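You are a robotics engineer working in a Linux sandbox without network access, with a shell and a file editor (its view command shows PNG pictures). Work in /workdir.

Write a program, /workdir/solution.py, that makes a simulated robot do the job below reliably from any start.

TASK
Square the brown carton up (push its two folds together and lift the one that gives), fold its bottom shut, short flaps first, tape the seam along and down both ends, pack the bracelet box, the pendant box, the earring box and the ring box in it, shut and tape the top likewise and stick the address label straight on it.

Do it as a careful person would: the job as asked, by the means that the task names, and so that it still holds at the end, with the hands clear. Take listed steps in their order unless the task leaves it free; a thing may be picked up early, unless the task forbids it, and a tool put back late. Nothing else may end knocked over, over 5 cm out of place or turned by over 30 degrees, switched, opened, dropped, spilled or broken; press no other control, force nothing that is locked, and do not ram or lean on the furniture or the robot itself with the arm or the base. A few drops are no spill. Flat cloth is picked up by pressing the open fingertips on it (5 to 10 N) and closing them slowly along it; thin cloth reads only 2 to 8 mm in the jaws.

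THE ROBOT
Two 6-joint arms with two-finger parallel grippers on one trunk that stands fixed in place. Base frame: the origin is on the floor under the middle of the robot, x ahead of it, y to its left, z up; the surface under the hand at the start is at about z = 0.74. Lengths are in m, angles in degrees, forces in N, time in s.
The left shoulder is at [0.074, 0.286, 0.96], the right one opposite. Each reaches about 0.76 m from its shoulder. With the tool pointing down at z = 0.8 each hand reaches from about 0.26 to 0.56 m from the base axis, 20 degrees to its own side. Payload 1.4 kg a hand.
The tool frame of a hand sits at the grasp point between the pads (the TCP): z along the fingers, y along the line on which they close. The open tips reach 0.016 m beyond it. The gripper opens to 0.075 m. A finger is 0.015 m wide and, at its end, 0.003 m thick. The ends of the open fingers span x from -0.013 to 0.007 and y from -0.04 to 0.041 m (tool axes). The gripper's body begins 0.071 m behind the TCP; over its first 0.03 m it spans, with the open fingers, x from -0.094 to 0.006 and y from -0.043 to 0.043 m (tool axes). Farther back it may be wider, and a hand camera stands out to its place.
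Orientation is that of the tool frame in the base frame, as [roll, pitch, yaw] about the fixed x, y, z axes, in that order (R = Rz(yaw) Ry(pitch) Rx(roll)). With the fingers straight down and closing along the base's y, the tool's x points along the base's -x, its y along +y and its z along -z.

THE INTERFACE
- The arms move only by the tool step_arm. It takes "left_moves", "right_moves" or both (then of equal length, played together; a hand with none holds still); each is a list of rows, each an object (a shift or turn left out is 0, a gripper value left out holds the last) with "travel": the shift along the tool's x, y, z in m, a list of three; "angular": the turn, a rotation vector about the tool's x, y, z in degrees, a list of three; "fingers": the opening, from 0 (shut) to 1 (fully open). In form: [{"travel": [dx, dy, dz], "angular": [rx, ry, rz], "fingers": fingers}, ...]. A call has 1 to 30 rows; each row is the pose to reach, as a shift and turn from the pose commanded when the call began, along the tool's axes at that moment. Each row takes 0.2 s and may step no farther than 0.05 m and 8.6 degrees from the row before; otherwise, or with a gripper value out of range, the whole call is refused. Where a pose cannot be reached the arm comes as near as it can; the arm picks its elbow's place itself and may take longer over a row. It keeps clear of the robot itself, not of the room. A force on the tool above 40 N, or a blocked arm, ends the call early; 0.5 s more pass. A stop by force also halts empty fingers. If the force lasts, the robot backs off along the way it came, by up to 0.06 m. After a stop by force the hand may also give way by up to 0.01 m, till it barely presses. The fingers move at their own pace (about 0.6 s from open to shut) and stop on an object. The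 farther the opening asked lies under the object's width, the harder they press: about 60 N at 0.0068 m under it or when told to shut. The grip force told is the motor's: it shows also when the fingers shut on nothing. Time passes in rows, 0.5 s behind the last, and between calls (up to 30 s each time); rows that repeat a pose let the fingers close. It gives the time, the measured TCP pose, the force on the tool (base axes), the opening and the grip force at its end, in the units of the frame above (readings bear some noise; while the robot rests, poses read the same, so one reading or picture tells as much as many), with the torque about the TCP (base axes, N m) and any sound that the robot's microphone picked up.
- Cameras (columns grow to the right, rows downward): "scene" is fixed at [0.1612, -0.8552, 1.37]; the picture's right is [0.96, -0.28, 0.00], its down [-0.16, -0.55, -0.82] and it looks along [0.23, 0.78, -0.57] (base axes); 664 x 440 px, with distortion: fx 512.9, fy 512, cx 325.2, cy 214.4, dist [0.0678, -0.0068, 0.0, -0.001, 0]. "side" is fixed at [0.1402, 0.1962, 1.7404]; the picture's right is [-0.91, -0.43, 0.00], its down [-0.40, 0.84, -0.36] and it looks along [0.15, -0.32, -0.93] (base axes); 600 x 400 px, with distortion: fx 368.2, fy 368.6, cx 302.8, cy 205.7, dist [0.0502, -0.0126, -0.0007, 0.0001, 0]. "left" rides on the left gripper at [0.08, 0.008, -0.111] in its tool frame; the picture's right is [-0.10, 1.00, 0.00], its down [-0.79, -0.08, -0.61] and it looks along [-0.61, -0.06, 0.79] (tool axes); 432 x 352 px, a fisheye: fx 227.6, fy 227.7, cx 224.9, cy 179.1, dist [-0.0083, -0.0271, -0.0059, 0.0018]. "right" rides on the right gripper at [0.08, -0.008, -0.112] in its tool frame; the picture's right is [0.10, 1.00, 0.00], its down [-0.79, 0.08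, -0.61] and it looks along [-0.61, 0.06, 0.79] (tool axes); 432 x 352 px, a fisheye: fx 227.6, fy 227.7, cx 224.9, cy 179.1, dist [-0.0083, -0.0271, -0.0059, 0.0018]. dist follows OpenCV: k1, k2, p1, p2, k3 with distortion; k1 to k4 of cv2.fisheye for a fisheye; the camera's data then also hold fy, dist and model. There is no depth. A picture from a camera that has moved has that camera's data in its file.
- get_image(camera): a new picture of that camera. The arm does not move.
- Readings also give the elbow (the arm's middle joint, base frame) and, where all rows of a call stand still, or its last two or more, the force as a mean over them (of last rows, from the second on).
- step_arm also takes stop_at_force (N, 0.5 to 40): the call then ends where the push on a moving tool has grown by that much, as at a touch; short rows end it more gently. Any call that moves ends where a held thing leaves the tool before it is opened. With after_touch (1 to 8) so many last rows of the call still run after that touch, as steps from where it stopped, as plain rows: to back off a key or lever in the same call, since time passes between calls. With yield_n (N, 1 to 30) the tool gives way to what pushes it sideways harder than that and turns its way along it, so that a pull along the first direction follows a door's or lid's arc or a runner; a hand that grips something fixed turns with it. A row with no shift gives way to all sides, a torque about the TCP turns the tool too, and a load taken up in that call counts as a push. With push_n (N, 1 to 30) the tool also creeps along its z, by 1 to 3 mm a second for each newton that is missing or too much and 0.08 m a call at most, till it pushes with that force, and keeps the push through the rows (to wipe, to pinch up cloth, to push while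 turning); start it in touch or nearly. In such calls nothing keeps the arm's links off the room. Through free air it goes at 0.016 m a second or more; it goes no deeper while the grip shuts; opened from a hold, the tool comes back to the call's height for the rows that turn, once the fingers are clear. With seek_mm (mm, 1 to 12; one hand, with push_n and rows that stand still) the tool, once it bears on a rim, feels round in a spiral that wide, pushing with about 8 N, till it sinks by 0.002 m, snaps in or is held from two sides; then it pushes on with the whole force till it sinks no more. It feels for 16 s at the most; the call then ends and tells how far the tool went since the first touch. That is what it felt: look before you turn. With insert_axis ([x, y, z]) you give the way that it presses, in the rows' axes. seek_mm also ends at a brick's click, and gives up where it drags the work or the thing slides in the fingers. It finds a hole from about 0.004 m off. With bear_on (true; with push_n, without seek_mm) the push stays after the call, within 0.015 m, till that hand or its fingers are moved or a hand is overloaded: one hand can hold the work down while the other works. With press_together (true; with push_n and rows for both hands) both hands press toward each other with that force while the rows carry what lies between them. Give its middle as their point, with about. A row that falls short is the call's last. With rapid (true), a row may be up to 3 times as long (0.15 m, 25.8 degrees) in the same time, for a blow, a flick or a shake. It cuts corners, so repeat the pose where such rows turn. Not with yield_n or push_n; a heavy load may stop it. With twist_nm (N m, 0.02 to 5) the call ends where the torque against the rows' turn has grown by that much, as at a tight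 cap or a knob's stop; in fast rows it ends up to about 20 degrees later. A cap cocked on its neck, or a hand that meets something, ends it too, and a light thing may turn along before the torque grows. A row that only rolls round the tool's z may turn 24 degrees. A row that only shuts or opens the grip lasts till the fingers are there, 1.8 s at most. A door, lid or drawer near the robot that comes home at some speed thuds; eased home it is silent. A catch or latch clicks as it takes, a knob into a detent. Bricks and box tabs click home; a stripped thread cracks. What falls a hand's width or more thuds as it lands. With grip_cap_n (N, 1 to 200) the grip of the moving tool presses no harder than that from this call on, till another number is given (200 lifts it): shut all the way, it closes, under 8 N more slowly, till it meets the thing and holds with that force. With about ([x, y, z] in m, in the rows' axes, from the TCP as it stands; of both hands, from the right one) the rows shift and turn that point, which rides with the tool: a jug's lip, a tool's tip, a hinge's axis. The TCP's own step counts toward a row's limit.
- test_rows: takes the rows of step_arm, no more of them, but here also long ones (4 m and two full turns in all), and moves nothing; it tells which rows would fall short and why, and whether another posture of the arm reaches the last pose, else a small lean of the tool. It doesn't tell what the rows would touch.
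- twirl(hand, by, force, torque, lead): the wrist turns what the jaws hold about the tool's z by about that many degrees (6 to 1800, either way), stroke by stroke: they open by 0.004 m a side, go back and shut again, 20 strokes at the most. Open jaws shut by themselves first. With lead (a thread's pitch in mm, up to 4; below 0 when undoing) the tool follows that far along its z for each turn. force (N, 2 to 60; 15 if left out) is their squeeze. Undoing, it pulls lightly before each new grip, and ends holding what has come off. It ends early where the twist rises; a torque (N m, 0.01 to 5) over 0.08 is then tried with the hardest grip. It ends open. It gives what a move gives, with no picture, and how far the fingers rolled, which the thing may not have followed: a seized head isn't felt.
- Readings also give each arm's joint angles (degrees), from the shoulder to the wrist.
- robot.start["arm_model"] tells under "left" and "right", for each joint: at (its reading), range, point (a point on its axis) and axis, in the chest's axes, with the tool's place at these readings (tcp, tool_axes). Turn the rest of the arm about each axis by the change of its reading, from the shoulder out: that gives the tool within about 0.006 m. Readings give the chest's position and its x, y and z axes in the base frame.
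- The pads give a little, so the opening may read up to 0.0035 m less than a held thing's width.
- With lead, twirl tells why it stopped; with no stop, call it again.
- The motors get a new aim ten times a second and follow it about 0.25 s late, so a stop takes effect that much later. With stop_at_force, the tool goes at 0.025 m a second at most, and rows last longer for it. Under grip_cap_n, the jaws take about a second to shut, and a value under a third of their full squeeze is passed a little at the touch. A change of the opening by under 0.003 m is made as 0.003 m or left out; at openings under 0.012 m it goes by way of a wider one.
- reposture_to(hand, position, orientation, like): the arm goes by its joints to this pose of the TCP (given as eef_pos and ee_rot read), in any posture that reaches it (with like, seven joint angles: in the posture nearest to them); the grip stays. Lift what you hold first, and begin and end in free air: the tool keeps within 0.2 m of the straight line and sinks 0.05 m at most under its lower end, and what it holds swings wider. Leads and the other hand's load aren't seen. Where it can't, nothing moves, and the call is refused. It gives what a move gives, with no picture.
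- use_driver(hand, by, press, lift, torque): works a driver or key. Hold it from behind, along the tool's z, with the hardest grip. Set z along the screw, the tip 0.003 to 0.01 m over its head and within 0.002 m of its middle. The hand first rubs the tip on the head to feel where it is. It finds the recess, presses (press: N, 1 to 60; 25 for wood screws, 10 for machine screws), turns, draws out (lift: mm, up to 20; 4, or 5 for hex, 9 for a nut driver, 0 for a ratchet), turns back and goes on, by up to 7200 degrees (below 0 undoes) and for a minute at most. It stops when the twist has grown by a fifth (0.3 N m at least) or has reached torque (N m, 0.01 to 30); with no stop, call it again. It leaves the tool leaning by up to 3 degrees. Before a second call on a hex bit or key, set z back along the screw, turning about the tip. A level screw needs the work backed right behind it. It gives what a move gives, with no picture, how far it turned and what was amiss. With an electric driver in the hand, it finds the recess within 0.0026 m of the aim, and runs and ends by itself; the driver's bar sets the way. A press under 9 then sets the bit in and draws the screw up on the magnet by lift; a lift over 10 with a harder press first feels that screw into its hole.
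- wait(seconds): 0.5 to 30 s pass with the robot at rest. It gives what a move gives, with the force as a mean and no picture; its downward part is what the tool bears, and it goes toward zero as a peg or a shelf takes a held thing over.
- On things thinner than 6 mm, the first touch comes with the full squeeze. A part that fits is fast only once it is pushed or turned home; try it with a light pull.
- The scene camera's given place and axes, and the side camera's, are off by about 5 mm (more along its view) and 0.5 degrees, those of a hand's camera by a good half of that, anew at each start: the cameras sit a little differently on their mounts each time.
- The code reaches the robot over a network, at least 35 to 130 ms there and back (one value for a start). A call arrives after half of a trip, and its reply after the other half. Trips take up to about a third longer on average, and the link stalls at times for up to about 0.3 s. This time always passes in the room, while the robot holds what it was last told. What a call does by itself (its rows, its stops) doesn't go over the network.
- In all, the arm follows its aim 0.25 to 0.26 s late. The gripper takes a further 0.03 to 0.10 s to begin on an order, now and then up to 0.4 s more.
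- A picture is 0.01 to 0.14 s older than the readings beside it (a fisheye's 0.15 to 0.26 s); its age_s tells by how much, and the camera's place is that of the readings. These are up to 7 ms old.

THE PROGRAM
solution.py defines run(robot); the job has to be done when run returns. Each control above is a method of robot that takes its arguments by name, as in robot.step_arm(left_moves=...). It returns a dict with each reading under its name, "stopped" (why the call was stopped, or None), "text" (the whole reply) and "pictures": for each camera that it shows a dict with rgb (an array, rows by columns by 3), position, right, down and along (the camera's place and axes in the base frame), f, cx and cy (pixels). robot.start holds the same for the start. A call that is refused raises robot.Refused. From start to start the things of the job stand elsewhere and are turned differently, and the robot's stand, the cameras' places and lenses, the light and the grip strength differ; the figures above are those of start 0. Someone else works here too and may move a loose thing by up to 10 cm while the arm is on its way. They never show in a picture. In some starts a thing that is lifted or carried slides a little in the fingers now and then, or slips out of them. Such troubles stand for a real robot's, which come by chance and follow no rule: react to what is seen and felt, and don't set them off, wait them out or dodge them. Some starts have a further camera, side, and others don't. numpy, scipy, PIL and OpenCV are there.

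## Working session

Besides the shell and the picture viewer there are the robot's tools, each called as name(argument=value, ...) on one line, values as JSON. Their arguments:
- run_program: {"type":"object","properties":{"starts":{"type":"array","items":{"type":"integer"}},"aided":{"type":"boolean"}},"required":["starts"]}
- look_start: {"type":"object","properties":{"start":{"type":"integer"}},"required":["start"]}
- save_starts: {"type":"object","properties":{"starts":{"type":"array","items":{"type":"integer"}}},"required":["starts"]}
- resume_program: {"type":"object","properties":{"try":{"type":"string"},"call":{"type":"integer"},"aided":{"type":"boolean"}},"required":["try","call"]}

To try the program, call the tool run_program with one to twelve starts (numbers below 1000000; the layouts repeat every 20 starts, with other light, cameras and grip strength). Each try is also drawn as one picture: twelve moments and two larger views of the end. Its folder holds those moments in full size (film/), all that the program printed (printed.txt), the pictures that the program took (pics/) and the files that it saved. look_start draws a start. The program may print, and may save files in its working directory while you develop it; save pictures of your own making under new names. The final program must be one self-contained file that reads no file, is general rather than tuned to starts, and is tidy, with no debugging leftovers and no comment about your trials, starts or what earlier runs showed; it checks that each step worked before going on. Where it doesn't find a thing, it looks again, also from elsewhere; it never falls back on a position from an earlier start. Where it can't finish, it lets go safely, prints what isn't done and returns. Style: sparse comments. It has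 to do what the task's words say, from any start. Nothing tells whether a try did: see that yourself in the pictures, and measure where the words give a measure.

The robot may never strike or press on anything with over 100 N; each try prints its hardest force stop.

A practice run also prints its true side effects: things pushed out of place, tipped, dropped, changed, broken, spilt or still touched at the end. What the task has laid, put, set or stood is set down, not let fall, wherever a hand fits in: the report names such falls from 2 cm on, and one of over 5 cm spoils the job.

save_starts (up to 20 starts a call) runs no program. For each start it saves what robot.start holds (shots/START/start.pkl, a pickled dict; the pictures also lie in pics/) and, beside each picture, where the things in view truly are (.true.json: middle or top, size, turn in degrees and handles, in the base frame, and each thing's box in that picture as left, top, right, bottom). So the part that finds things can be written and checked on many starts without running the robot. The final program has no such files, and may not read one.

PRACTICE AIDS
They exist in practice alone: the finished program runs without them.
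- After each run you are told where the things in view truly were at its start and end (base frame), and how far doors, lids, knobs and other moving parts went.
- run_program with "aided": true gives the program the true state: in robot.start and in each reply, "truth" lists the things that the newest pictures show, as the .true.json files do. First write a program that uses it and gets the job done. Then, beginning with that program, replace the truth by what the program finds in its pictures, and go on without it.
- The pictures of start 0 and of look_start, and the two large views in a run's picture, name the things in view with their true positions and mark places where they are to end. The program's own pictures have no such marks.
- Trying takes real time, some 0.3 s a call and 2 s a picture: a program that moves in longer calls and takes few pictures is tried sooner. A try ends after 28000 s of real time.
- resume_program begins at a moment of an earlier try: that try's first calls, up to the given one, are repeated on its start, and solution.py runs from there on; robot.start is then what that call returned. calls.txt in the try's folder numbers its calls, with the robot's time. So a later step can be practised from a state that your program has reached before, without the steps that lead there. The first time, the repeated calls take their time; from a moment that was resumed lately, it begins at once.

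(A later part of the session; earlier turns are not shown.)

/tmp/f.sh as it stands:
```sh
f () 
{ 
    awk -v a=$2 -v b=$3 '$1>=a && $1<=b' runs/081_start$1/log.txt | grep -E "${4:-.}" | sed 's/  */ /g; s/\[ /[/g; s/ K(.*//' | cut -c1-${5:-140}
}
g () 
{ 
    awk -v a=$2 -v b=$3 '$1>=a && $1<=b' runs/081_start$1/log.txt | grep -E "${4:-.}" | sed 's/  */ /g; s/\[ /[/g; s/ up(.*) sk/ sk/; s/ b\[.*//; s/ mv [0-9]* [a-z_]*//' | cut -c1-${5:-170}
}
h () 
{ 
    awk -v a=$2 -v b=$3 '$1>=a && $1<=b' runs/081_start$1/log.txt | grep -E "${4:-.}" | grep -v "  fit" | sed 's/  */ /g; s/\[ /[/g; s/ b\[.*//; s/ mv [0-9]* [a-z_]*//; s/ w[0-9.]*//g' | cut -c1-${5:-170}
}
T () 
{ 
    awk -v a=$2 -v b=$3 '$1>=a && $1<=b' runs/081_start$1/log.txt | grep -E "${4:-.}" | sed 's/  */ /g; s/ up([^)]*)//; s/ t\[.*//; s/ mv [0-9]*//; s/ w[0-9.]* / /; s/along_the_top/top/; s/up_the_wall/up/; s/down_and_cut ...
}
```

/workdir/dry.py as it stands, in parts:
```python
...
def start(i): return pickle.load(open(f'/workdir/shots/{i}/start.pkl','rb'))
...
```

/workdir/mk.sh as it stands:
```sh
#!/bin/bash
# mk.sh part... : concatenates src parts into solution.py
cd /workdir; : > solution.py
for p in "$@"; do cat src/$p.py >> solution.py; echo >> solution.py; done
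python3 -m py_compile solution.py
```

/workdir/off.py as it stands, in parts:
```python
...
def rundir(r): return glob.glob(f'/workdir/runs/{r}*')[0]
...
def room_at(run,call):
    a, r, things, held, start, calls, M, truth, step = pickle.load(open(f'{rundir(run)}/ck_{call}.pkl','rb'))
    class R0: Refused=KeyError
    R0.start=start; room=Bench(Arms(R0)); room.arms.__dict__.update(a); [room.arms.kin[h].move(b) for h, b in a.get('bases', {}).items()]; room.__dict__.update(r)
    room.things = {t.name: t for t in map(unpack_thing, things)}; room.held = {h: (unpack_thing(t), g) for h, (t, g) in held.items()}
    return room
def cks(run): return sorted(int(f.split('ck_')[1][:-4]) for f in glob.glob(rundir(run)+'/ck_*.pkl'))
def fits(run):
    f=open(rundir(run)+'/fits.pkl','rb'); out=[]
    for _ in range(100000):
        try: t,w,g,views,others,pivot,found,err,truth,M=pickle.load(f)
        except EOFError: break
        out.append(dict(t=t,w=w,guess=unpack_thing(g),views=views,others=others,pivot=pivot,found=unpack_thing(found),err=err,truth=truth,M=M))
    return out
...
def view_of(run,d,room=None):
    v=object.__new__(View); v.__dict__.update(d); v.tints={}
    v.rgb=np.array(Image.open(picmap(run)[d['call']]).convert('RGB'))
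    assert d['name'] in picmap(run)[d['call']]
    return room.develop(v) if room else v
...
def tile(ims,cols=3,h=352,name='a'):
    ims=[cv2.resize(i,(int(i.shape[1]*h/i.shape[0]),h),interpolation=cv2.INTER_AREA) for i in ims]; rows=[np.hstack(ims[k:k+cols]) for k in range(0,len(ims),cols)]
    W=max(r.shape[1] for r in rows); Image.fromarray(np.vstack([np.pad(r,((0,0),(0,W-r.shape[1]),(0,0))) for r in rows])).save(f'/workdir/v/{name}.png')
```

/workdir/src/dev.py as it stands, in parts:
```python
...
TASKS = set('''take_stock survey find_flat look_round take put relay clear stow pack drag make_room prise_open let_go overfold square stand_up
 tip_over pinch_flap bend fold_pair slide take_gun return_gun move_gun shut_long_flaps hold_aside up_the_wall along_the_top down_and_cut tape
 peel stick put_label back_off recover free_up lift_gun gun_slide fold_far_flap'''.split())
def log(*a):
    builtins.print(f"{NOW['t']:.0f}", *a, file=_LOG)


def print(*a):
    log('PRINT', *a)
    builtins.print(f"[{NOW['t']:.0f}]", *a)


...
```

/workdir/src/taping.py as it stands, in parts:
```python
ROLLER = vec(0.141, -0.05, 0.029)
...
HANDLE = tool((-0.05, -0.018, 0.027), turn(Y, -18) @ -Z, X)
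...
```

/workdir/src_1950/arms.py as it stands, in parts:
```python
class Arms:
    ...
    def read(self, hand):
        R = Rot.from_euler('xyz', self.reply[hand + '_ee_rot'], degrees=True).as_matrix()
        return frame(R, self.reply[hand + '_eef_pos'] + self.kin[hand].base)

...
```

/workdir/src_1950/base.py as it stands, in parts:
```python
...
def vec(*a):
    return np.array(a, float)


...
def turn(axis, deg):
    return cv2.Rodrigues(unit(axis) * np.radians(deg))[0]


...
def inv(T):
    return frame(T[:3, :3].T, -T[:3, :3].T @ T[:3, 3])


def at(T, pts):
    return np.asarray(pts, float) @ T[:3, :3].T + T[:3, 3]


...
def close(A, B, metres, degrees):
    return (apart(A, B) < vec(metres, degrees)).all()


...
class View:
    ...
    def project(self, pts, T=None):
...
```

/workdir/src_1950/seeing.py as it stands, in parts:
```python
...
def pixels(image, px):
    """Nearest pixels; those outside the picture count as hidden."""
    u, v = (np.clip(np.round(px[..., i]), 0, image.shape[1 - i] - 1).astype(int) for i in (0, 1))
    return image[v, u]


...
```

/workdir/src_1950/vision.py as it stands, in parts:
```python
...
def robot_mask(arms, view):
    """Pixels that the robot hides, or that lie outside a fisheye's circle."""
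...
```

View /workdir/v/a.png

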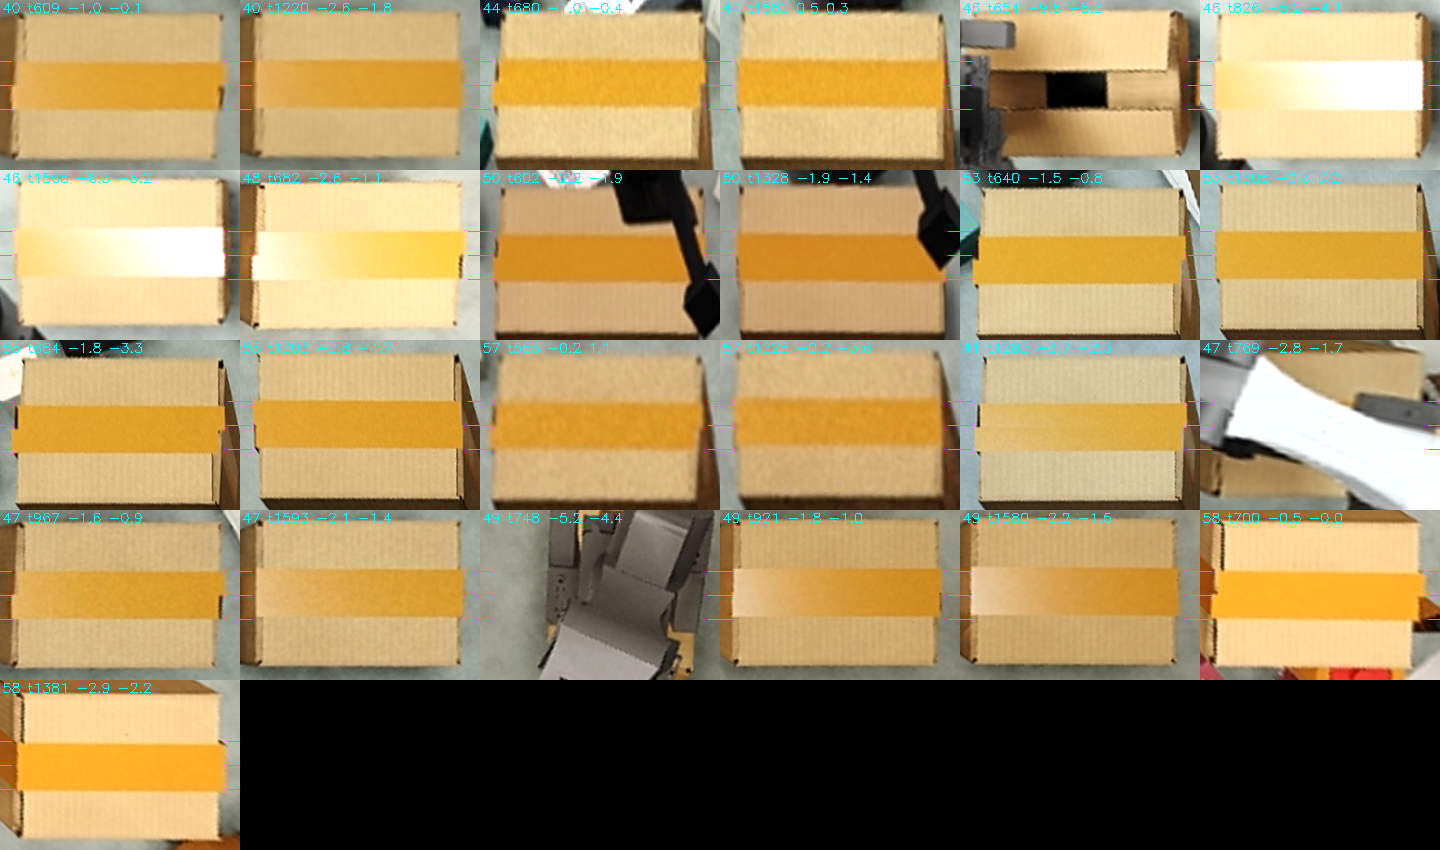

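```bash
cd /workdir; source /tmp/f.sh; J(){ awk '/TEXT/{sub(/.*TEXT [0-9]+/,""); printf " <%s>", substr($0,1,30); next}{printf "\n%s",$0}' | sed 's/ [0-9.]*d F/ F/; s/ yaw/ /; s/shut_long_flaps/shut/; s/hold_aside/hold/'; }; declare -f J >> /tmp/f.sh; T 47 660 775 'shut_long|up_the|along|down_|TEXT|hold_as| see' | J | awk 'NR<26 || NR%2==0 || /</' | cut -c1-135; echo; T 49 560 584 'shut_long|TEXT| see' 190| J
```

```text
679 shut l(369,-140,272) lag(-1,1,-2) F[-7,10,-5] K(415,-170,119) -38 b[38,88,33,88]
679 see shut cart St(410,-170) -38 [89, 38, 86, 33, 88] s0.87 c0.78 d2.4 ERR(4,-0) 0.6 K(415,-170,119) -38 b[38,88,33,88]
680 shut l(375,-138,259) lag(-2,1,-1) F[0,-1,4] K(415,-170,119) -38 b[38,88,33,88]
682 shut l(377,-138,222) lag(0,2,2) F[5,-8,3] K(415,-169,119) -38 b[45,88,37,88]
683 shut l(376,-143,213) lag(1,-1,3) F[1,0,7] K(415,-169,119) -38 b[51,89,55,89]
684 shut l(380,-145,200) lag(6,-4,0) F[1,0,10] K(416,-168,119) -38 b[65,89,67,89]
686 shut l(376,-146,190) lag(5,-8,1) F[4,-6,9] K(416,-168,119) -38 b[73,89,78,89]
686 shut l(374,-148,182) lag(4,-12,1) F[4,-6,12] K(416,-168,119) -38 b[82,90,86,89]
687 shut l(377,-144,178) lag(6,-12,-4) F[3,-8,11] K(416,-168,119) -38 b[90,90,90,90]
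689 up r(610,-310,269) lag(-0,1,-4) F[16,-9,-1] K(416,-168,119) -38 b[90,90,90,90]
690 up r(610,-310,268) lag(0,1,-5) F[15,-8,-2] K(416,-168,119) -38 b[90,90,90,90]
691 up r(610,-311,271) lag(0,0,-2) F[15,-7,-3] K(416,-168,119) -38 b[90,90,90,90]
693 up r(595,-298,276) lag(0,1,3) F[12,-8,-4] K(416,-166,119) -38 b[90,90,90,90] < heard: rip>
694 up r(595,-297,284) lag(1,4,0) F[2,-2,-9] K(416,-166,119) -38 b[90,90,90,90]
695 up r(594,-297,297) lag(1,6,4) F[1,0,-9] K(416,-166,119) -38 b[90,90,90,90]
696 up r(593,-297,307) lag(1,6,6) F[-1,0,-10] K(416,-165,119) -37 b[90,90,90,90]
697 up r(592,-297,310) lag(1,7,0) F[-4,3,-9] K(416,-165,119) -37 b[90,90,90,90] < heard: rip>
698 up r(591,-298,323) lag(0,7,4) F[-7,4,-10] K(416,-165,119) -37 b[90,90,90,90]
699 up r(589,-304,331) lag(-2,1,10) F[-6,5,-6] K(416,-165,119) -38 b[90,90,90,90]
701 up r(588,-299,345) lag(0,-0,-3) F[2,0,-8] K(416,-165,119) -38 b[90,90,90,90]
702 up r(564,-279,360) lag(-2,1,2) F[13,-8,2] K(416,-165,119) -38 b[90,90,90,90]
704 up r(550,-267,357) lag(-1,0,-1) F[13,-6,1] K(416,-165,119) -37 b[90,90,90,90] < heard: rip>
705 up r(546,-263,359) lag(-2,0,-1) F[10,-5,4] K(417,-165,119) -38 b[90,90,90,90]
706 up r(546,-263,358) lag(1,-4,-4) F[9,-5,9] K(417,-165,119) -37 b[90,90,90,90]
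708 up r(537,-256,362) lag(5,-7,-2) F[8,-5,8] K(417,-164,119) -37 b[90,90,90,90] < heard: rip>
712 up r(506,-229,368) lag(9,-8,-2) F[8,-2,7] K(417,-164,119) -37 b[90,90,90,90]
714 hold l(373,-132,229) lag(2,0,-2) F[-1,0,-5] K(417,-164,119) -37 b[90,90,90,90]
720 hold l(466,-121,181) lag(-2,1,3) F[1,-1,4] K(417,-165,119) -37 b[90,90,90,90]
721 hold l(466,-122,171) lag(-2,0,-6) F[-3,4,17] K(416,-166,119) -38 b[90,90,90,90] < heard: rip>
723 top r(482,-212,371) lag(6,-5,-1) F[5,-2,5] K(416,-166,119) -38 b[90,90,90,90] < heard: rip>
726 top r(449,-188,373) lag(6,-5,-2) F[6,-1,6] K(416,-166,119) -38 b[90,90,90,90] < heard: rip>
727 top r(433,-175,373) lag(6,-5,-2) F[6,-2,6] K(416,-166,119) -38 b[90,90,90,90] < heard: rip>
728 top r(414,-161,373) lag(4,-4,-2) F[6,-1,6] K(416,-166,119) -38 b[90,90,90,90]
730 top r(399,-149,372) lag(4,-4,-3) F[6,-1,6] K(416,-166,119) -37 b[90,90,90,90] < heard: rip>
731 top r(383,-136,371) lag(3,-3,-3) F[4,-1,5] K(416,-166,119) -38 b[90,90,90,90]
732 top r(369,-125,369) lag(4,-4,-3) F[5,-1,7] K(416,-166,119) -38 b[90,90,90,90] < heard: rip>
734 top r(351,-112,367) lag(1,-3,-3) F[5,0,6] K(416,-166,119) -38 b[90,90,90,90] < heard: rip>
736 top r(320,-87,361) lag(-0,-1,-2) F[3,1,7] K(415,-166,119) -38 b[90,90,90,90] < heard: rip>
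739 top r(294,-64,351) lag(4,-1,-4) F[2,-1,7] K(415,-166,119) -38 b[90,90,90,90] < heard: rip>
742 top r(263,-41,341) lag(4,-1,-4) F[2,-2,7] K(415,-166,119) -37 b[90,90,90,90] < heard: rip>
744 top r(241,-28,337) lag(-1,-3,-6) F[1,-6,-9] K(415,-166,119) -37 b[90,90,90,90]
747 top r(223,-9,318) lag(-0,-1,-1) F[1,0,0] K(415,-167,119) -37 b[90,90,90,90]
749 down r(224,-9,301) lag(1,0,4) F[-6,2,1] K(415,-167,119) -37 b[90,90,90,90]
752 down r(226,-15,287) lag(5,-6,4) F[-3,2,2] K(423,-173,119) -34 b[90,90,90,90]
754 down r(227,-12,266) lag(5,-5,4) F[-6,3,2] K(423,-173,119) -34 b[90,90,90,90]
757 down r(228,-12,247) lag(5,-5,1) F[-3,2,2] K(423,-173,119) -34 b[90,90,90,90]
760 down r(256,-35,280) lag(5,-6,7) F[-4,3,-9] K(423,-173,119) -34 b[90,90,90,90] < heard: snap>
763 down r(267,-47,280) lag(-0,-2,-3) F[0,-1,-3] K(425,-174,119) -34 b[90,90,90,90]
766 down r(244,-26,295) lag(-1,-1,-5) F[0,-6,-9] K(425,-174,119) -34 b[90,90,90,90]
769 down r(221,-9,351) lag(-0,-1,-1) F[2,-6,-10] K(425,-174,119) -34 b[90,90,90,90]


569 shut l(357,-148,274) lag(-2,-2,-1) F[-6,10,-5] K(392,-171,119) -41 b[38,87,36,87]
570 shut l(364,-145,274) lag(4,1,-1) F[5,-11,5] K(392,-171,119) -41 b[38,87,36,87]
571 shut l(357,-145,269) lag(-2,1,-6) F[8,-10,4] K(392,-171,119) -41 b[38,87,36,87]
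572 shut l(359,-146,274) lag(0,-0,-0) F[-5,10,-6] K(392,-171,119) -41 b[38,87,36,87]
572 see shut cart St(394,-177) -40 [90, 37, 87, 34, 87] s0.77 c0.79 d2.5 ERR(-2,6) -0.6 K(392,-171,119) -41 b[38,87,36,87]
573 shut l(359,-145,256) lag(-1,1,-3) F[6,-10,3] K(392,-171,119) -41 b[38,87,36,87]
574 shut l(359,-148,262) lag(-1,-2,3) F[5,-8,3] K(392,-171,119) -41 b[38,87,36,87]
575 shut l(360,-146,262) lag(-0,-0,3) F[0,0,1] K(392,-171,119) -41 b[38,87,36,87]
577 shut l(358,-147,222) lag(-2,-1,2) F[5,-8,4] K(392,-171,119) -41 b[39,88,49,87]
578 shut l(361,-150,214) lag(1,-3,5) F[0,1,8] K(393,-172,119) -41 b[52,88,58,88]
580 shut l(362,-156,203) lag(3,-11,3) F[-1,-2,10] K(393,-171,119) -41 b[62,89,73,88]
581 shut l(362,-155,196) lag(4,-15,6) F[2,-6,11] K(394,-170,119) -41 b[70,89,79,89]
582 shut l(360,-151,184) lag(4,-15,2) F[2,-5,12] K(394,-170,119) -41 b[87,90,90,90] < stopped in row 2 (left hand):>
583 shut l(366,-159,196) lag(0,0,0) F[0,0,2] K(393,-171,119) -41 b[76,89,81,89]
```

```bash
cd /workdir; source /tmp/f.sh; T 49 640 750 'shut_long|up_the|along|down_|TEXT|hold_as| see' | J | awk 'NR<26 || NR%2==0 || /</' | cut -c1-135
```

```text
654 shut l(357,-148,272) lag(-2,-1,-2) F[-6,11,-4] K(389,-172,119) -41 b[45,87,47,87]
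656 shut l(362,-148,281) lag(3,-0,7) F[-6,10,-6] K(389,-172,119) -41 b[45,87,47,87]
656 shut l(358,-146,269) lag(-1,1,-5) F[6,-8,4] K(389,-172,119) -41 b[45,87,47,87]
658 shut l(361,-148,278) lag(1,-0,3) F[-2,4,-5] K(389,-172,119) -41 b[45,87,47,87]
658 see shut cart St(391,-175) -40 [89, 44, 87, 46, 87] s0.86 c0.85 d2.3 ERR(-1,3) -0.4 K(389,-172,119) -41 b[45,87,47,87]
659 shut l(354,-145,255) lag(-1,1,-5) F[6,-9,4] K(389,-172,119) -41 b[45,87,47,87]
660 shut l(357,-146,259) lag(2,-1,-1) F[1,1,-4] K(389,-172,119) -41 b[45,87,47,87]
662 shut l(355,-144,219) lag(-0,2,-0) F[4,-6,3] K(390,-172,119) -41 b[46,87,48,87]
663 shut l(358,-150,211) lag(2,-3,1) F[-1,-1,8] K(390,-173,119) -41 b[55,88,62,88]
664 shut l(357,-152,201) lag(2,-8,2) F[4,-6,7] K(390,-172,119) -41 b[65,89,74,88]
665 shut l(356,-152,190) lag(1,-12,-0) F[3,-6,10] K(391,-171,119) -41 b[81,89,85,89]
666 shut l(357,-150,184) lag(2,-15,2) F[2,-6,10] K(391,-171,119) -41 b[88,90,90,90]
667 shut l(357,-149,183) lag(3,-16,1) F[2,-7,13] K(391,-171,119) -41 b[89,90,90,90]
670 up r(580,-326,268) lag(1,-1,-2) F[12,-7,-3] K(391,-171,119) -41 b[89,90,90,90]
672 up r(567,-311,271) lag(2,2,1) F[10,-8,-4] K(391,-171,119) -41 b[89,90,90,90]
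673 up r(568,-308,278) lag(4,6,-2) F[6,-1,-9] K(391,-171,119) -41 b[89,90,90,90] < heard: rip>
674 up r(566,-312,289) lag(5,5,-1) F[6,-2,-9] K(391,-171,119) -41 b[89,90,90,90]
675 up r(565,-313,299) lag(4,5,-1) F[5,-2,-9] K(391,-171,119) -41 b[89,90,90,90] < heard: rip>
676 up r(564,-313,309) lag(4,5,-1) F[5,-2,-10] K(391,-171,119) -41 b[89,90,90,90]
677 up r(564,-313,318) lag(4,5,-0) F[5,-1,-9] K(391,-171,119) -41 b[89,90,90,90]
678 up r(562,-319,327) lag(2,-1,7) F[6,-2,-4] K(391,-170,119) -41 b[89,90,90,90]
679 up r(556,-312,345) lag(-1,1,-3) F[0,0,-8] K(391,-170,119) -41 b[89,90,90,90]
681 up r(535,-292,357) lag(-2,0,1) F[10,-8,1] K(392,-170,119) -41 b[89,90,90,90]
682 up r(521,-278,355) lag(-3,1,-0) F[10,-6,0] K(392,-170,119) -41 b[89,90,90,90]
684 up r(519,-274,354) lag(-3,-1,-3) F[6,-4,0] K(392,-170,119) -41 b[90,90,90,90] < heard: rip>
686 up r(509,-265,358) lag(-1,-4,-2) F[5,-4,7] K(392,-169,119) -41 b[90,90,90,90]
690 up r(482,-239,366) lag(6,-7,0) F[6,-4,7] K(393,-169,119) -41 b[90,90,90,90] < heard: rip>
693 hold l(354,-137,231) lag(-0,-4,-0) F[0,-1,-4] K(392,-169,119) -41 b[90,90,90,90]
698 hold l(448,-129,181) lag(-1,-0,4) F[3,1,3] K(392,-170,119) -41 b[90,90,90,90]
701 top r(460,-221,367) lag(5,-5,-1) F[5,-3,6] K(390,-171,119) -41 b[90,90,90,90] < heard: rip>
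703 top r(441,-206,370) lag(2,-4,-0) F[5,-2,7] K(390,-172,119) -41 b[90,90,90,90] < heard: rip>
704 top r(428,-196,371) lag(4,-6,0) F[5,-2,7] K(390,-172,119) -41 b[90,90,90,90]
706 top r(410,-182,372) lag(3,-6,0) F[3,-3,7] K(390,-172,119) -41 b[90,90,90,90] < heard: rip>
707 top r(395,-166,371) lag(3,-3,-1) F[5,-1,6] K(390,-172,119) -41 b[90,90,90,90] < heard: rip>
710 top r(363,-140,370) lag(2,-3,-1) F[4,-1,6] K(390,-172,119) -41 b[90,90,90,90] < heard: rip>
713 top r(335,-116,366) lag(3,-4,-1) F[4,0,6] K(390,-172,119) -41 b[90,90,90,90] < heard: rip>
714 top r(318,-101,363) lag(1,-1,-1) F[5,1,7] K(390,-172,119) -41 b[90,90,90,90] < heard: rip>
715 top r(303,-90,360) lag(0,-2,-0) F[3,1,6] K(390,-172,119) -41 b[90,90,90,90]
717 top r(296,-76,355) lag(7,0,-2) F[2,-1,8] K(390,-172,119) -41 b[90,90,90,90] < heard: rip>
718 top r(276,-63,350) lag(4,1,-2) F[2,-1,7] K(390,-172,119) -41 b[90,90,90,90]
720 top r(260,-53,345) lag(3,-2,-3) F[2,-1,7] K(390,-172,119) -41 b[90,90,90,90] < heard: rip>
721 top r(248,-41,339) lag(5,-3,-4) F[3,-2,7] K(390,-172,119) -41 b[90,90,90,90]
724 top r(227,-23,338) lag(0,-2,-3) F[3,-6,-10] K(390,-172,119) -41 b[90,90,90,90]
726 top r(211,-7,313) lag(2,-2,-2) F[1,0,1] K(390,-172,119) -41 b[90,90,90,90]
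729 down r(214,-9,300) lag(2,-3,4) F[-4,7,-3] K(390,-172,119) -41 b[90,90,90,90]
731 down r(214,-8,287) lag(5,-2,3) F[-2,1,1] K(392,-174,119) -39 b[90,90,90,90]
734 down r(213,-11,266) lag(5,-4,3) F[-3,3,1] K(392,-174,119) -39 b[90,90,90,90]
736 down r(212,-10,248) lag(4,-4,1) F[-4,2,2] K(392,-174,119) -39 b[90,90,90,90]
738 down r(226,-20,270) lag(5,-4,8) F[-6,4,-8] K(392,-175,119) -39 b[90,90,90,90] < heard: snap>
740 down r(240,-34,282) lag(4,-4,11) F[-5,5,-9] K(392,-175,119) -39 b[90,90,90,90]
743 down r(240,-39,276) lag(0,-2,-5) F[2,-6,-9] K(392,-175,119) -39 b[90,90,90,90]
746 down r(215,-12,312) lag(-0,-1,-3) F[3,-5,-9] K(392,-175,119) -39 b[90,90,90,90]
```

```bash
cd /workdir; source /tmp/f.sh; for s in 40 44 46 48 50 53 55 57 41 47 49 58; do echo -n "$s: "; grep -E ' mv [0-9]+ (along_the_top|down_and_cut|up_the_wall)|TEXT' runs/081_start$s/log.txt | awk '/TEXT/{ if($0~/rip/)p=p"r"; if($0~/snap/)p=p"S"; next} {c=substr($4,1,1); if(c!=l){printf (c=="u"?"  ":"|")}; l=c; printf "%s", (p==""?".":substr(p,length(p),1)); p=""}'; echo; done; cat > /tmp/t5.py <<'E'
exec(open('/workdir/off.py').read())
import re
ims=[]
for s in (40,44,46,48,50,53,55,57,41,47,49,58):
    run=f'081_start{s}'; L=open(rundir(run)+'/log.txt').read().split('\n'); F=fits(run)
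    ends=[int(l.split()[0]) for a,l in zip(L[1:],L) if 'down_and_cut' in l and ' mv ' in l and 'down_and_cut' not in a and 'TEXT' not in a]
    for e,n in zip(ends,ends[1:]+[9999]):
        c=[f for f in F if f['t']>e and f['found'].name=='carton' and isinstance(f['found'],Standing) and f['t']<min(e+140,n-75)]
        if not c: continue
        f0=[x for x in c if x['t']==c[0]['t']][-1]; S=f0['found'].mouth
        c=[f for f in c if close(f['found'].T,f0['found'].T,0.012,5) and f['found'].height==f0['found'].height]
        row=[]
        for sg in (-1,1):
            def sc(d):
                e_=at(inv(S),d['T'][:3,3])-vec(sg*0.1035,0,-0.04); return sg*e_[0]/np.linalg.norm(e_)**1.5*(1 if d['name'] in('scene','side') else 0.5)
            ds=sorted([d for f in c for d in f['views']],key=sc)[::-1]
            pts=np.stack(np.meshgrid(sg*0.1035,np.arange(-0.075,0.075,0.0013),np.arange(0.02,-0.1,-0.0013),indexing='ij'),-1)[0].transpose(1,0,2)
            room=room_at(run,cks(run)[3]); best=None
            for d in ds[:12]:
                v=view_of(run,d); px=v.project(at(S,pts)).astype(np.float32); vis=(~pixels(np.pad(robot_mask(room.arms,v)[1:-1,1:-1],1,constant_values=True),px)).mean()
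                if best is None or sc(d)*vis>best[0]: best=(sc(d)*vis,cv2.remap(v.rgb,px[...,0],px[...,1],cv2.INTER_CUBIC))
            row.append(np.clip(best[1]*1.4,0,255).astype(np.uint8))
        im=np.hstack(row).copy(); cv2.putText(im,f'{s} t{e}',(2,12),0,0.45,(0,255,255),1); ims.append(im)
tile(ims,6,93)
E
python3 /tmp/t5.py
```

```text
40:   ...r..r......r..r|rr.rr.rr.r.r.r......|.r......S.....  ..rSr..r.....r.rr|r.r.rr.r.r.rr.r.....|.rr.rS..S.....
44:   ..r..r.....r..rr|r.r.rr.r.r.rr..r....|.r.r.r..S.....  ..rS..r.....r...r|r.rr.rr.r.r.r.r.....|.r.r.rS.S.....
46:   .........r..r......|r...................|................  ......r..r..r..r...|r.rrrr.rr.r.r.r.....|.r......S.....  ....r.r.....r..r.|rrr.rr.rr.r.r.r.....|.rr.rSr.S.....
48:   ...r..r......r..r|rrr.rr.r.rr..rr.....|.r.r.r..S.....
50:   ...rr.r......r.r.|rrr.r.rr.rr..r.r....|.rr.r...S.....  ..rS.rr.....r..rr|.rr.rr.r.rr.r.r.....|.rr.rSrrS.....
53:   ....r.r.r.....r.r.|rr.rr.rr.r.r.r.r....|.r.rr...S.....  ...rSr..r.....rr.r|.rr.rr.r.rr.r.r.....|.rr.rSr.S.....
55:   ....r..r....r...r|rrr.r.rr.r.r.r.r....|.rr.....S.....  ...rrSr.r....r..r.|rrr.rr.r.r.r.r.r....|.rr.rSr.S.....
57:   ......r..r....r...r|rr.rr.rr.r.r.r.r....|.rr.r...S.....  ...r.S..r....r...r|rrr.r.rr.r.rr.r.....|.rr.rSrrS.....
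41:   ....rr.r......r..r|rrr.r.r.rr.r.r......|.rr.r...S.....
47:   ....r...r....r..r.|rr.rr.r.rr.r.r.r....|.........S.....  ......r.rr....r..r.|rrr.r.rr.r.r.r.r....|.r......S.....  ..r.S..r.....r.rr|.rr.r.rr.r.r.r......|.rr..rS.S.....
49:   ...r.r......r...|rrr.rr.r.rr.r.r.....|........S.....  ......r.r.....r...r|rr..rr.rr.rr..r.....|.rr..r..S.....  ...rSr.r.....r.r.r|r.rr.r.r.rr.r.r.....|.rr.rS..S.....
58:   ..rr.r.....r...r|rr.rrr.r.rr.r..r....|.rr.r...S.....  ..rSr..r.....r.r.|rrr.rr.r.rr.r.r.....|.rr.rSrrS.....
```

View /workdir/v/a.png

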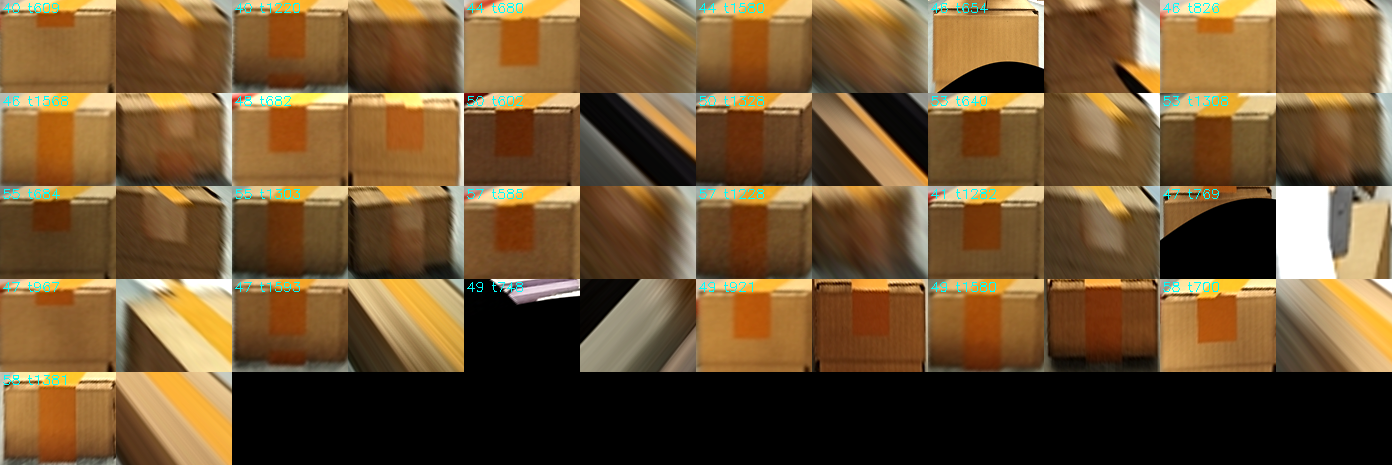

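```bash
cd /workdir; source /tmp/f.sh; D(){ echo "-- $1 $4"; awk -v a=$2 -v b=$3 '$1>=a && $1<=b' runs/081_start$1/log.txt | grep -E ' mv [0-9]+ (down_and_cut|along)' | tail -17 | head -9 | sed 's/  */ /g; s/ mv [0-9]* [a-z_]*//; s/ w[0-9.]* / /; s/ b\[.*//' | cut -c1-120; }; D 40 560 609 bad; D 46 780 826 bad;  D 47 920 967 bad; D 49 700 748 bad; D 48 640 682 good; D 53 600 640 good; D 49 880 921 good; D 40 1180 1220 goodLOW; sed -n 1,194p src/arms.py | grep -n -A75 'def play'
```

```text
-- 40 bad
586 r(218,-11,335) lag(-1,-2,-1) 1.4d F[2,-5,-6] K(391,-168,119) yaw-40 up(-0,-90) sk87
587 r(212,-5,315) lag(0,-1,0) 1.2d F[1,0,1] K(391,-168,119) yaw-40 up(-0,-90) sk87
588 r(210,-3,300) lag(-0,-1,0) 1.0d F[2,0,1] K(391,-168,119) yaw-40 up(-0,-90) sk87
589 r(212,-4,299) lag(-0,0,3) 0.5d F[-4,2,0] K(391,-168,119) yaw-40 up(0,-90) sk87
591 r(212,-5,295) lag(2,-1,3) 0.9d F[-2,2,0] K(393,-171,119) yaw-38 up(-0,-90) sk87
592 r(212,-7,289) lag(3,-2,6) 1.7d F[-3,4,1] K(393,-171,119) yaw-38 up(-0,-90) sk87
593 r(212,-6,277) lag(3,-2,5) 1.6d F[-4,3,1] K(393,-171,119) yaw-38 up(-0,-90) sk87
595 r(212,-7,267) lag(3,-3,4) 1.8d F[-4,3,1] K(393,-171,119) yaw-38 up(-0,-90) sk87
596 r(212,-7,258) lag(3,-3,3) 1.8d F[-4,3,1] K(393,-171,119) yaw-38 up(-0,-90) sk87
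-- 46 bad
802 r(263,-11,334) lag(1,-2,-2) 2.0d F[2,-2,1] K(441,-161,119) yaw-38 up(-0,-90) sk90
804 r(257,-5,312) lag(1,-3,-3) 1.7d F[1,-1,0] K(441,-161,119) yaw-38 up(-0,-90) sk90
805 r(254,0,297) lag(0,-0,-4) 1.8d F[2,-1,0] K(441,-161,119) yaw-38 up(-0,-90) sk90
806 r(257,-3,304) lag(0,-1,5) 0.9d F[-3,8,-3] K(441,-161,119) yaw-38 up(-0,-90) sk90
808 r(257,-1,297) lag(3,0,4) 0.6d F[-2,3,1] K(442,-161,119) yaw-38 up(-0,-90) sk90
809 r(257,-3,289) lag(4,1,6) 1.2d F[-2,2,1] K(442,-162,119) yaw-38 up(-0,-90) sk90
811 r(256,-5,278) lag(4,-0,5) 1.2d F[-2,2,1] K(442,-162,119) yaw-38 up(-0,-90) sk90
812 r(256,-5,269) lag(5,0,6) 1.2d F[-2,2,1] K(442,-162,119) yaw-38 up(-0,-90) sk90
814 r(255,-5,259) lag(5,1,4) 1.2d F[-3,2,2] K(442,-162,119) yaw-38 up(-0,-90) sk90
-- 47 bad
944 r(233,-54,335) lag(-1,-2,-4) 1.9d F[1,-2,0] K(429,-188,119) yaw-33 up(-0,-90) sk87
945 r(226,-47,315) lag(-1,-1,-3) 2.1d F[1,-1,0] K(429,-188,119) yaw-33 up(-0,-90) sk87
946 r(226,-45,302) lag(-0,-0,-1) 1.6d F[2,-1,1] K(429,-188,119) yaw-33 up(-0,-90) sk87
947 r(227,-45,300) lag(0,1,1) 0.7d F[-1,0,0] K(429,-188,119) yaw-33 up(-0,-90) sk87
948 r(227,-46,295) lag(3,-1,-1) 2.1d F[-4,4,0] K(431,-193,119) yaw-30 up(-0,-90) sk87
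950 r(227,-47,287) lag(3,-2,1) 2.3d F[-4,0,1] K(432,-193,119) yaw-30 up(0,-90) sk87
951 r(228,-48,277) lag(3,-2,2) 2.6d F[-4,2,2] K(432,-193,119) yaw-30 up(0,-90) sk87
953 r(228,-48,269) lag(3,-3,3) 2.6d F[-3,1,2] K(432,-193,119) yaw-30 up(0,-90) sk87
954 r(227,-48,258) lag(3,-3,1) 2.6d F[-6,1,1] K(432,-193,119) yaw-30 up(0,-90) sk87
-- 49 bad
725 r(216,-11,329) lag(1,-1,-5) 2.4d F[3,-6,-8] K(390,-172,119) yaw-41 up(0,-90) sk89
726 r(211,-7,313) lag(2,-2,-2) 1.6d F[1,0,1] K(390,-172,119) yaw-41 up(0,-90) sk89
727 r(210,-5,297) lag(2,-2,-3) 1.9d F[2,0,1] K(390,-172,119) yaw-41 up(0,-90) sk89
729 r(214,-9,300) lag(2,-3,4) 0.8d F[-4,7,-3] K(390,-172,119) yaw-41 up(0,-90) sk89
730 r(213,-8,289) lag(4,-2,-2) 1.4d F[-2,2,-1] K(392,-174,119) yaw-39 up(-0,-90) sk89
731 r(214,-8,287) lag(5,-2,3) 1.7d F[-2,1,1] K(392,-174,119) yaw-39 up(0,-90) sk89
732 r(214,-9,277) lag(6,-3,4) 2.0d F[-4,3,1] K(392,-174,119) yaw-39 up(0,-90) sk89
734 r(213,-11,266) lag(5,-4,3) 1.8d F[-3,3,1] K(392,-174,119) yaw-39 up(-0,-90) sk89
735 r(212,-11,257) lag(4,-5,2) 1.8d F[-3,3,1] K(392,-174,119) yaw-39 up(-0,-90) sk89
-- 48 good
659 r(224,-15,330) lag(0,-2,-5) 2.1d F[3,-6,-8] K(403,-168,119) yaw-40 up(-0,-90) sk87
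660 r(218,-7,314) lag(1,-1,-2) 1.5d F[1,0,1] K(403,-168,119) yaw-40 up(-0,-90) sk87
662 r(216,-6,298) lag(-0,0,-2) 1.7d F[2,0,1] K(403,-168,119) yaw-40 up(-0,-90) sk87
663 r(220,-11,300) lag(2,-3,4) 1.4d F[-4,8,-1] K(404,-168,119) yaw-40 up(-0,-90) sk87
664 r(222,-11,290) lag(5,-4,-0) 2.4d F[-2,3,1] K(406,-171,119) yaw-38 up(0,-90) sk87
665 r(222,-12,284) lag(5,-6,2) 3.3d F[-2,2,2] K(406,-171,119) yaw-38 up(0,-90) sk87
667 r(222,-12,273) lag(5,-6,2) 3.4d F[-3,2,0] K(406,-171,119) yaw-37 up(0,-90) sk87
668 r(222,-11,261) lag(4,-6,-0) 3.6d F[-4,2,2] K(406,-171,119) yaw-37 up(0,-90) sk87
669 r(222,-11,254) lag(3,-7,-0) 3.5d F[-5,3,1] K(406,-171,119) yaw-37 up(0,-90) sk87
-- 53 good
617 r(226,-11,331) lag(-0,-0,-4) 1.7d F[2,-6,-8] K(399,-167,119) yaw-40 up(-0,-90) sk87
618 r(221,-4,315) lag(0,1,-0) 1.1d F[1,0,1] K(399,-167,119) yaw-40 up(-0,-90) sk87
620 r(219,-3,300) lag(0,1,0) 0.9d F[1,-1,0] K(399,-167,119) yaw-40 up(-0,-90) sk87
621 r(220,-4,300) lag(1,1,4) 0.4d F[0,1,0] K(399,-167,119) yaw-40 up(-0,-90) sk87
622 r(221,-5,297) lag(5,-0,5) 1.1d F[-3,3,0] K(401,-170,119) yaw-37 up(-0,-90) sk87
624 r(220,-6,287) lag(5,-1,6) 1.6d F[-2,2,1] K(401,-170,119) yaw-37 up(-0,-90) sk87
625 r(220,-7,277) lag(4,-1,6) 1.6d F[-2,3,1] K(401,-170,119) yaw-37 up(-0,-90) sk87
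626 r(220,-8,267) lag(5,-2,6) 1.8d F[-3,3,1] K(401,-170,119) yaw-37 up(-0,-90) sk87
628 r(220,-8,256) lag(4,-3,4) 1.9d F[-5,3,1] K(401,-170,119) yaw-37 up(-0,-90) sk87
-- 49 good
897 r(216,-30,335) lag(-0,-1,-2) 1.8d F[2,-6,-7] K(398,-186,119) yaw-39 up(0,-90) sk89
899 r(211,-25,314) lag(0,-2,-2) 1.8d F[2,0,0] K(398,-186,119) yaw-39 up(0,-90) sk89
900 r(209,-22,300) lag(0,-2,-2) 1.7d F[2,-1,2] K(398,-186,119) yaw-39 up(0,-90) sk89
901 r(213,-24,301) lag(2,-2,2) 1.3d F[-4,2,1] K(398,-186,119) yaw-39 up(0,-90) sk89
902 r(213,-25,293) lag(4,-4,-1) 2.5d F[-2,2,-1] K(401,-188,119) yaw-37 up(0,-90) sk89
904 r(214,-26,284) lag(4,-5,-1) 3.5d F[-2,2,0] K(401,-188,119) yaw-37 up(-0,-90) sk89
905 r(214,-25,274) lag(3,-6,-1) 3.5d F[-4,1,1] K(401,-188,119) yaw-37 up(-0,-90) sk89
907 r(213,-25,264) lag(2,-6,-1) 3.5d F[-5,2,1] K(401,-188,119) yaw-37 up(-0,-90) sk89
908 r(215,-23,259) lag(4,-5,1) 2.7d F[-7,2,2] K(401,-188,119) yaw-37 up(-0,-90) sk89
-- 40 goodLOW
1197 r(221,-10,262) lag(-2,-2,-3) 2.0d F[2,-7,-5] K(397,-171,50) yaw-41 up(0,90) sk90
1198 r(217,-3,243) lag(-1,-1,-1) 1.5d F[0,1,2] K(397,-171,50) yaw-41 up(0,90) sk90
1199 r(216,-3,229) lag(-0,-1,-1) 1.6d F[0,1,2] K(397,-171,50) yaw-41 up(0,90) sk90
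1200 r(218,-4,228) lag(-0,-0,2) 0.4d F[-5,4,0] K(397,-171,50) yaw-41 up(0,90) sk90
1202 r(217,-5,225) lag(2,-2,3) 0.7d F[-4,3,1] K(397,-171,50) yaw-41 up(-0,90) sk90
1203 r(218,-7,217) lag(3,-3,4) 1.3d F[-4,4,2] K(397,-171,50) yaw-41 up(0,90) sk90
1205 r(218,-7,205) lag(3,-3,2) 1.4d F[-4,4,1] K(397,-171,50) yaw-41 up(0,90) sk90
1206 r(217,-7,198) lag(2,-3,3) 1.3d F[-3,4,2] K(397,-171,50) yaw-41 up(0,90) sk90
1207 r(217,-7,190) lag(2,-3,4) 1.4d F[-3,3,1] K(397,-172,50) yaw-41 up(0,90) sk90
106:    def play(self, paths, fingers=None, push=None, **options):
107-        """Runs lists of joint angles, one a row, while the force or wrench that a hand exerts changes to push."""
108-        n = max(len(p) for p in paths.values())
109-        push = {h: np.r_[push[h], 0, 0, 0][:6] if push and h in push else self.push[h] for h in paths}
110-        plan = {h: self.commands(h, p + p[-1:] * (n - len(p)), push[h]) for h, p in paths.items()}
111-        rows, last = [], dict(self.sent)
112-        for i in range(n):
113-            parts = 1 + int(max(max(apart(last[h], plan[h][i][2]) / vec(0.048, 8.2)) for h in paths))
114-            rows += [{h: (*plan[h][i][:2], blend(last[h], plan[h][i][2], (k + 1) / parts)) for h in paths}
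115-                     for k in range(parts)]
116-            last = {h: plan[h][i][2] for h in paths}
117-        while rows:
118-            count = len(rows) if len(rows) <= 30 else min(30, len(rows) - 6)
119-            count = next((i for i in range(1, count) for h in paths if apart(self.sent[h], rows[i][h][2])[1] > 160), count)
120-            now, rows = rows[:count], rows[count:]
121-            moves = {}
122-            for hand in paths:
123-                steps = [inv(self.sent[hand]) @ row[hand][2] for row in now]
124-                moves[hand + '_moves'] = [{'travel': D[:3, 3].tolist(), 'angular': rotvec(D[:3, :3]).tolist()}
125-                                          for D in steps]
126-                if fingers and hand in fingers:
127-                    moves[hand + '_moves'][0]['fingers'] = float(np.clip(fingers[hand] / 0.075, 0, 1))
128-            self.reply = self.robot.step_arm(**moves, **options)
129-            self.heard += [line for line in self.reply['text'].splitlines() if line.startswith('heard')]
130-            for hand in paths:
131-                self.aim[hand], self.heading[hand], self.sent[hand] = now[-1][hand]
132-            stop = self.reply['stopped'] or next((k for k in self.reply if 'out of reach' in k), None)
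133-            if stop:
134-                for hand in paths:
135-                    self.rest(hand)
136-                raise Failed(stop)
137-
138-    def learn(self, hand, rate=0.25):
139-        """Refines the joints' friction from where a move through free air has ended."""
140-        error = np.clip((self.aim[hand] - self.joints(hand)) * self.heading[hand], -0.6, 0.6)
141-        self.drag[hand] += rate * error * np.array([self.heading[hand] > 0, self.heading[hand] < 0])
142-
143-    def correct(self, *hands):
144-        """Carries what the last move through free air fell short by into the following moves."""
145-        for hand in hands:
146-            self.trim[hand] = self.trim[hand] + 0.8 * np.clip(self.aim[hand] - self.joints(hand), -2, 2)
147-
148-    def settle(self, *hands, within=0.003):
149-        """Brings hands in free air nearer to where they were told to be."""
150-        for _ in range(3):
151-            off = [h for h in hands if apart(self.pose(h), self.told(h))[0] > within]
152-            if off:
153-                self.correct(*off)
154-                self.play({h: [self.aim[h]] * 2 for h in off})
155-
156-    def go(self, speed=0.2, spin=35.0, fingers=None, hold=0, **options):
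157-        """Moves one or both hands through waypoints, side by side, at speed (m/s) and spin (deg/s)."""
158-        ways = {h: options.pop(h) for h in HANDS if h in options}
159-        ways = {h: [self.told(h)] + (list(w) if isinstance(w, list) else [w]) for h, w in ways.items()}
160-        legs = max(len(w) for w in ways.values()) - 1
161-        ways = {h: w + w[-1:] * (legs + 1 - len(w)) for h, w in ways.items()}
162-        cost = [max(max(apart(w[i], w[i + 1]) / vec(speed, spin)) for w in ways.values()) / 0.2 + 1e-6
163-                for i in range(legs)]
164-        ends = np.r_[0, np.cumsum(cost)]
165-        marks = np.interp(np.linspace(0, ends[-1], int(np.ceil(ends[-1])) + 1)[1:], ends, np.arange(legs + 1))
166-        index = np.minimum(marks.astype(int), legs - 1)
167-        paths = {}
168-        for hand, w in ways.items():
169-            path = [self.nearest(hand, blend(w[i], w[i + 1], s - i)) for i, s in zip(index, marks)]
170-            paths[hand] = path + path[-1:] * hold
171-        if fingers is not None and not isinstance(fingers, dict):
172-            fingers = dict.fromkeys(ways, fingers)
173-        self.play(paths, fingers, **options)
174-
175-    def swing(self, rate=40.0, fingers=None, hold=0, **goals):
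176-        """Moves straight in joint space to joint angles, or through a list of them."""
177-        paths = {}
178-        for hand, way in goals.items():
179-            path = [self.aim[hand]]
180-            for q in way if isinstance(way, list) else [way]:
181-                n = 1 + int(np.abs((q - path[-1]) * vec(1.3, 1.3, 1, 1, 1, 0.8)).max() / rate / 0.2)
```

```bash
cd /workdir; grep -E ' mv [0-9]+ down_and_cut' runs/081_start40/log.txt | head -5 | cut -c1-80; cat > src/x_probe.py <<'E'
ORDER = 'ABCDE'


def run(robot):
    R = Rot.from_euler('xyz', robot.start['right_ee_rot'], degrees=True).as_matrix()
    S = R.T @ turn(Z, -38)
    roller = at(inv(HANDLE), ROLLER)
    def mv(name, d=(0, 0, 0), tilt=0, roll=0):
        row = dict(travel=(S @ vec(*d)).tolist(), angular=(S @ vec(0, tilt, roll)).tolist())
        r = robot.step_arm(right_moves=[{k: [x * s for x in v] for k, v in row.items()} for s in (0.33, 0.66, 1, 1)], about=roller.tolist())
        T = {t['name']: t for t in r.get('truth', [])}
        print(name, d, tilt, np.round(r['right_eef_pos'], 3), np.round(r['right_ft_force']), [l for l in r['text'].splitlines() if l.startswith('heard')],
              [(T[n]['centre'], T[n]['yaw']) for n in ('brown carton',) if n in T])
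    for v in ORDER:
        if v == 'A': mv('side-', (0, -0.006, 0)); mv('side-', (0, -0.006, 0)); mv('back', (0, 0.012, 0))
        if v == 'B': mv('side+', (0, 0.008, 0)); mv('back', (0, -0.008, 0))
        if v == 'C': mv('tilt', tilt=-4); mv('tilt', tilt=-4); mv('back', tilt=8)
        if v == 'D': mv('push', (0.004, 0, 0)); mv('push', (0.004, 0, 0)); mv('push', (0.004, 0, 0)); mv('back', (-0.012, 0, 0))
        if v == 'E': mv('up', (0, 0, 0.012)); mv('down', (0, 0, -0.012))
E
./mk.sh $(cat PARTS) x_probe; grep -n "^[0-9]* " runs/081_start40/calls.txt | sed -n '1p;385,388p'
```

```text
589   mv 372 down_and_cut r(212,-4,299) lag(-0,0,3) 0.5d F[-4,2,0] w21.8 K(391,-
591   mv 373 down_and_cut r(212,-5,295) lag(2,-1,3) 0.9d F[-2,2,0] w21.8 K(393,-
592   mv 374 down_and_cut r(212,-7,289) lag(3,-2,6) 1.7d F[-3,4,1] w21.8 K(393,-
593   mv 375 down_and_cut r(212,-6,277) lag(3,-2,5) 1.6d F[-4,3,1] w21.8 K(393,-
595   mv 376 down_and_cut r(212,-7,267) lag(3,-3,4) 1.8d F[-4,3,1] w21.8 K(393,-
1:1 0.1 s get_image
385:385 608.7 s step_arm
386:386 610.0 s step_arm
387:387 611.2 s step_arm
388:388 615.2 s step_arm
```

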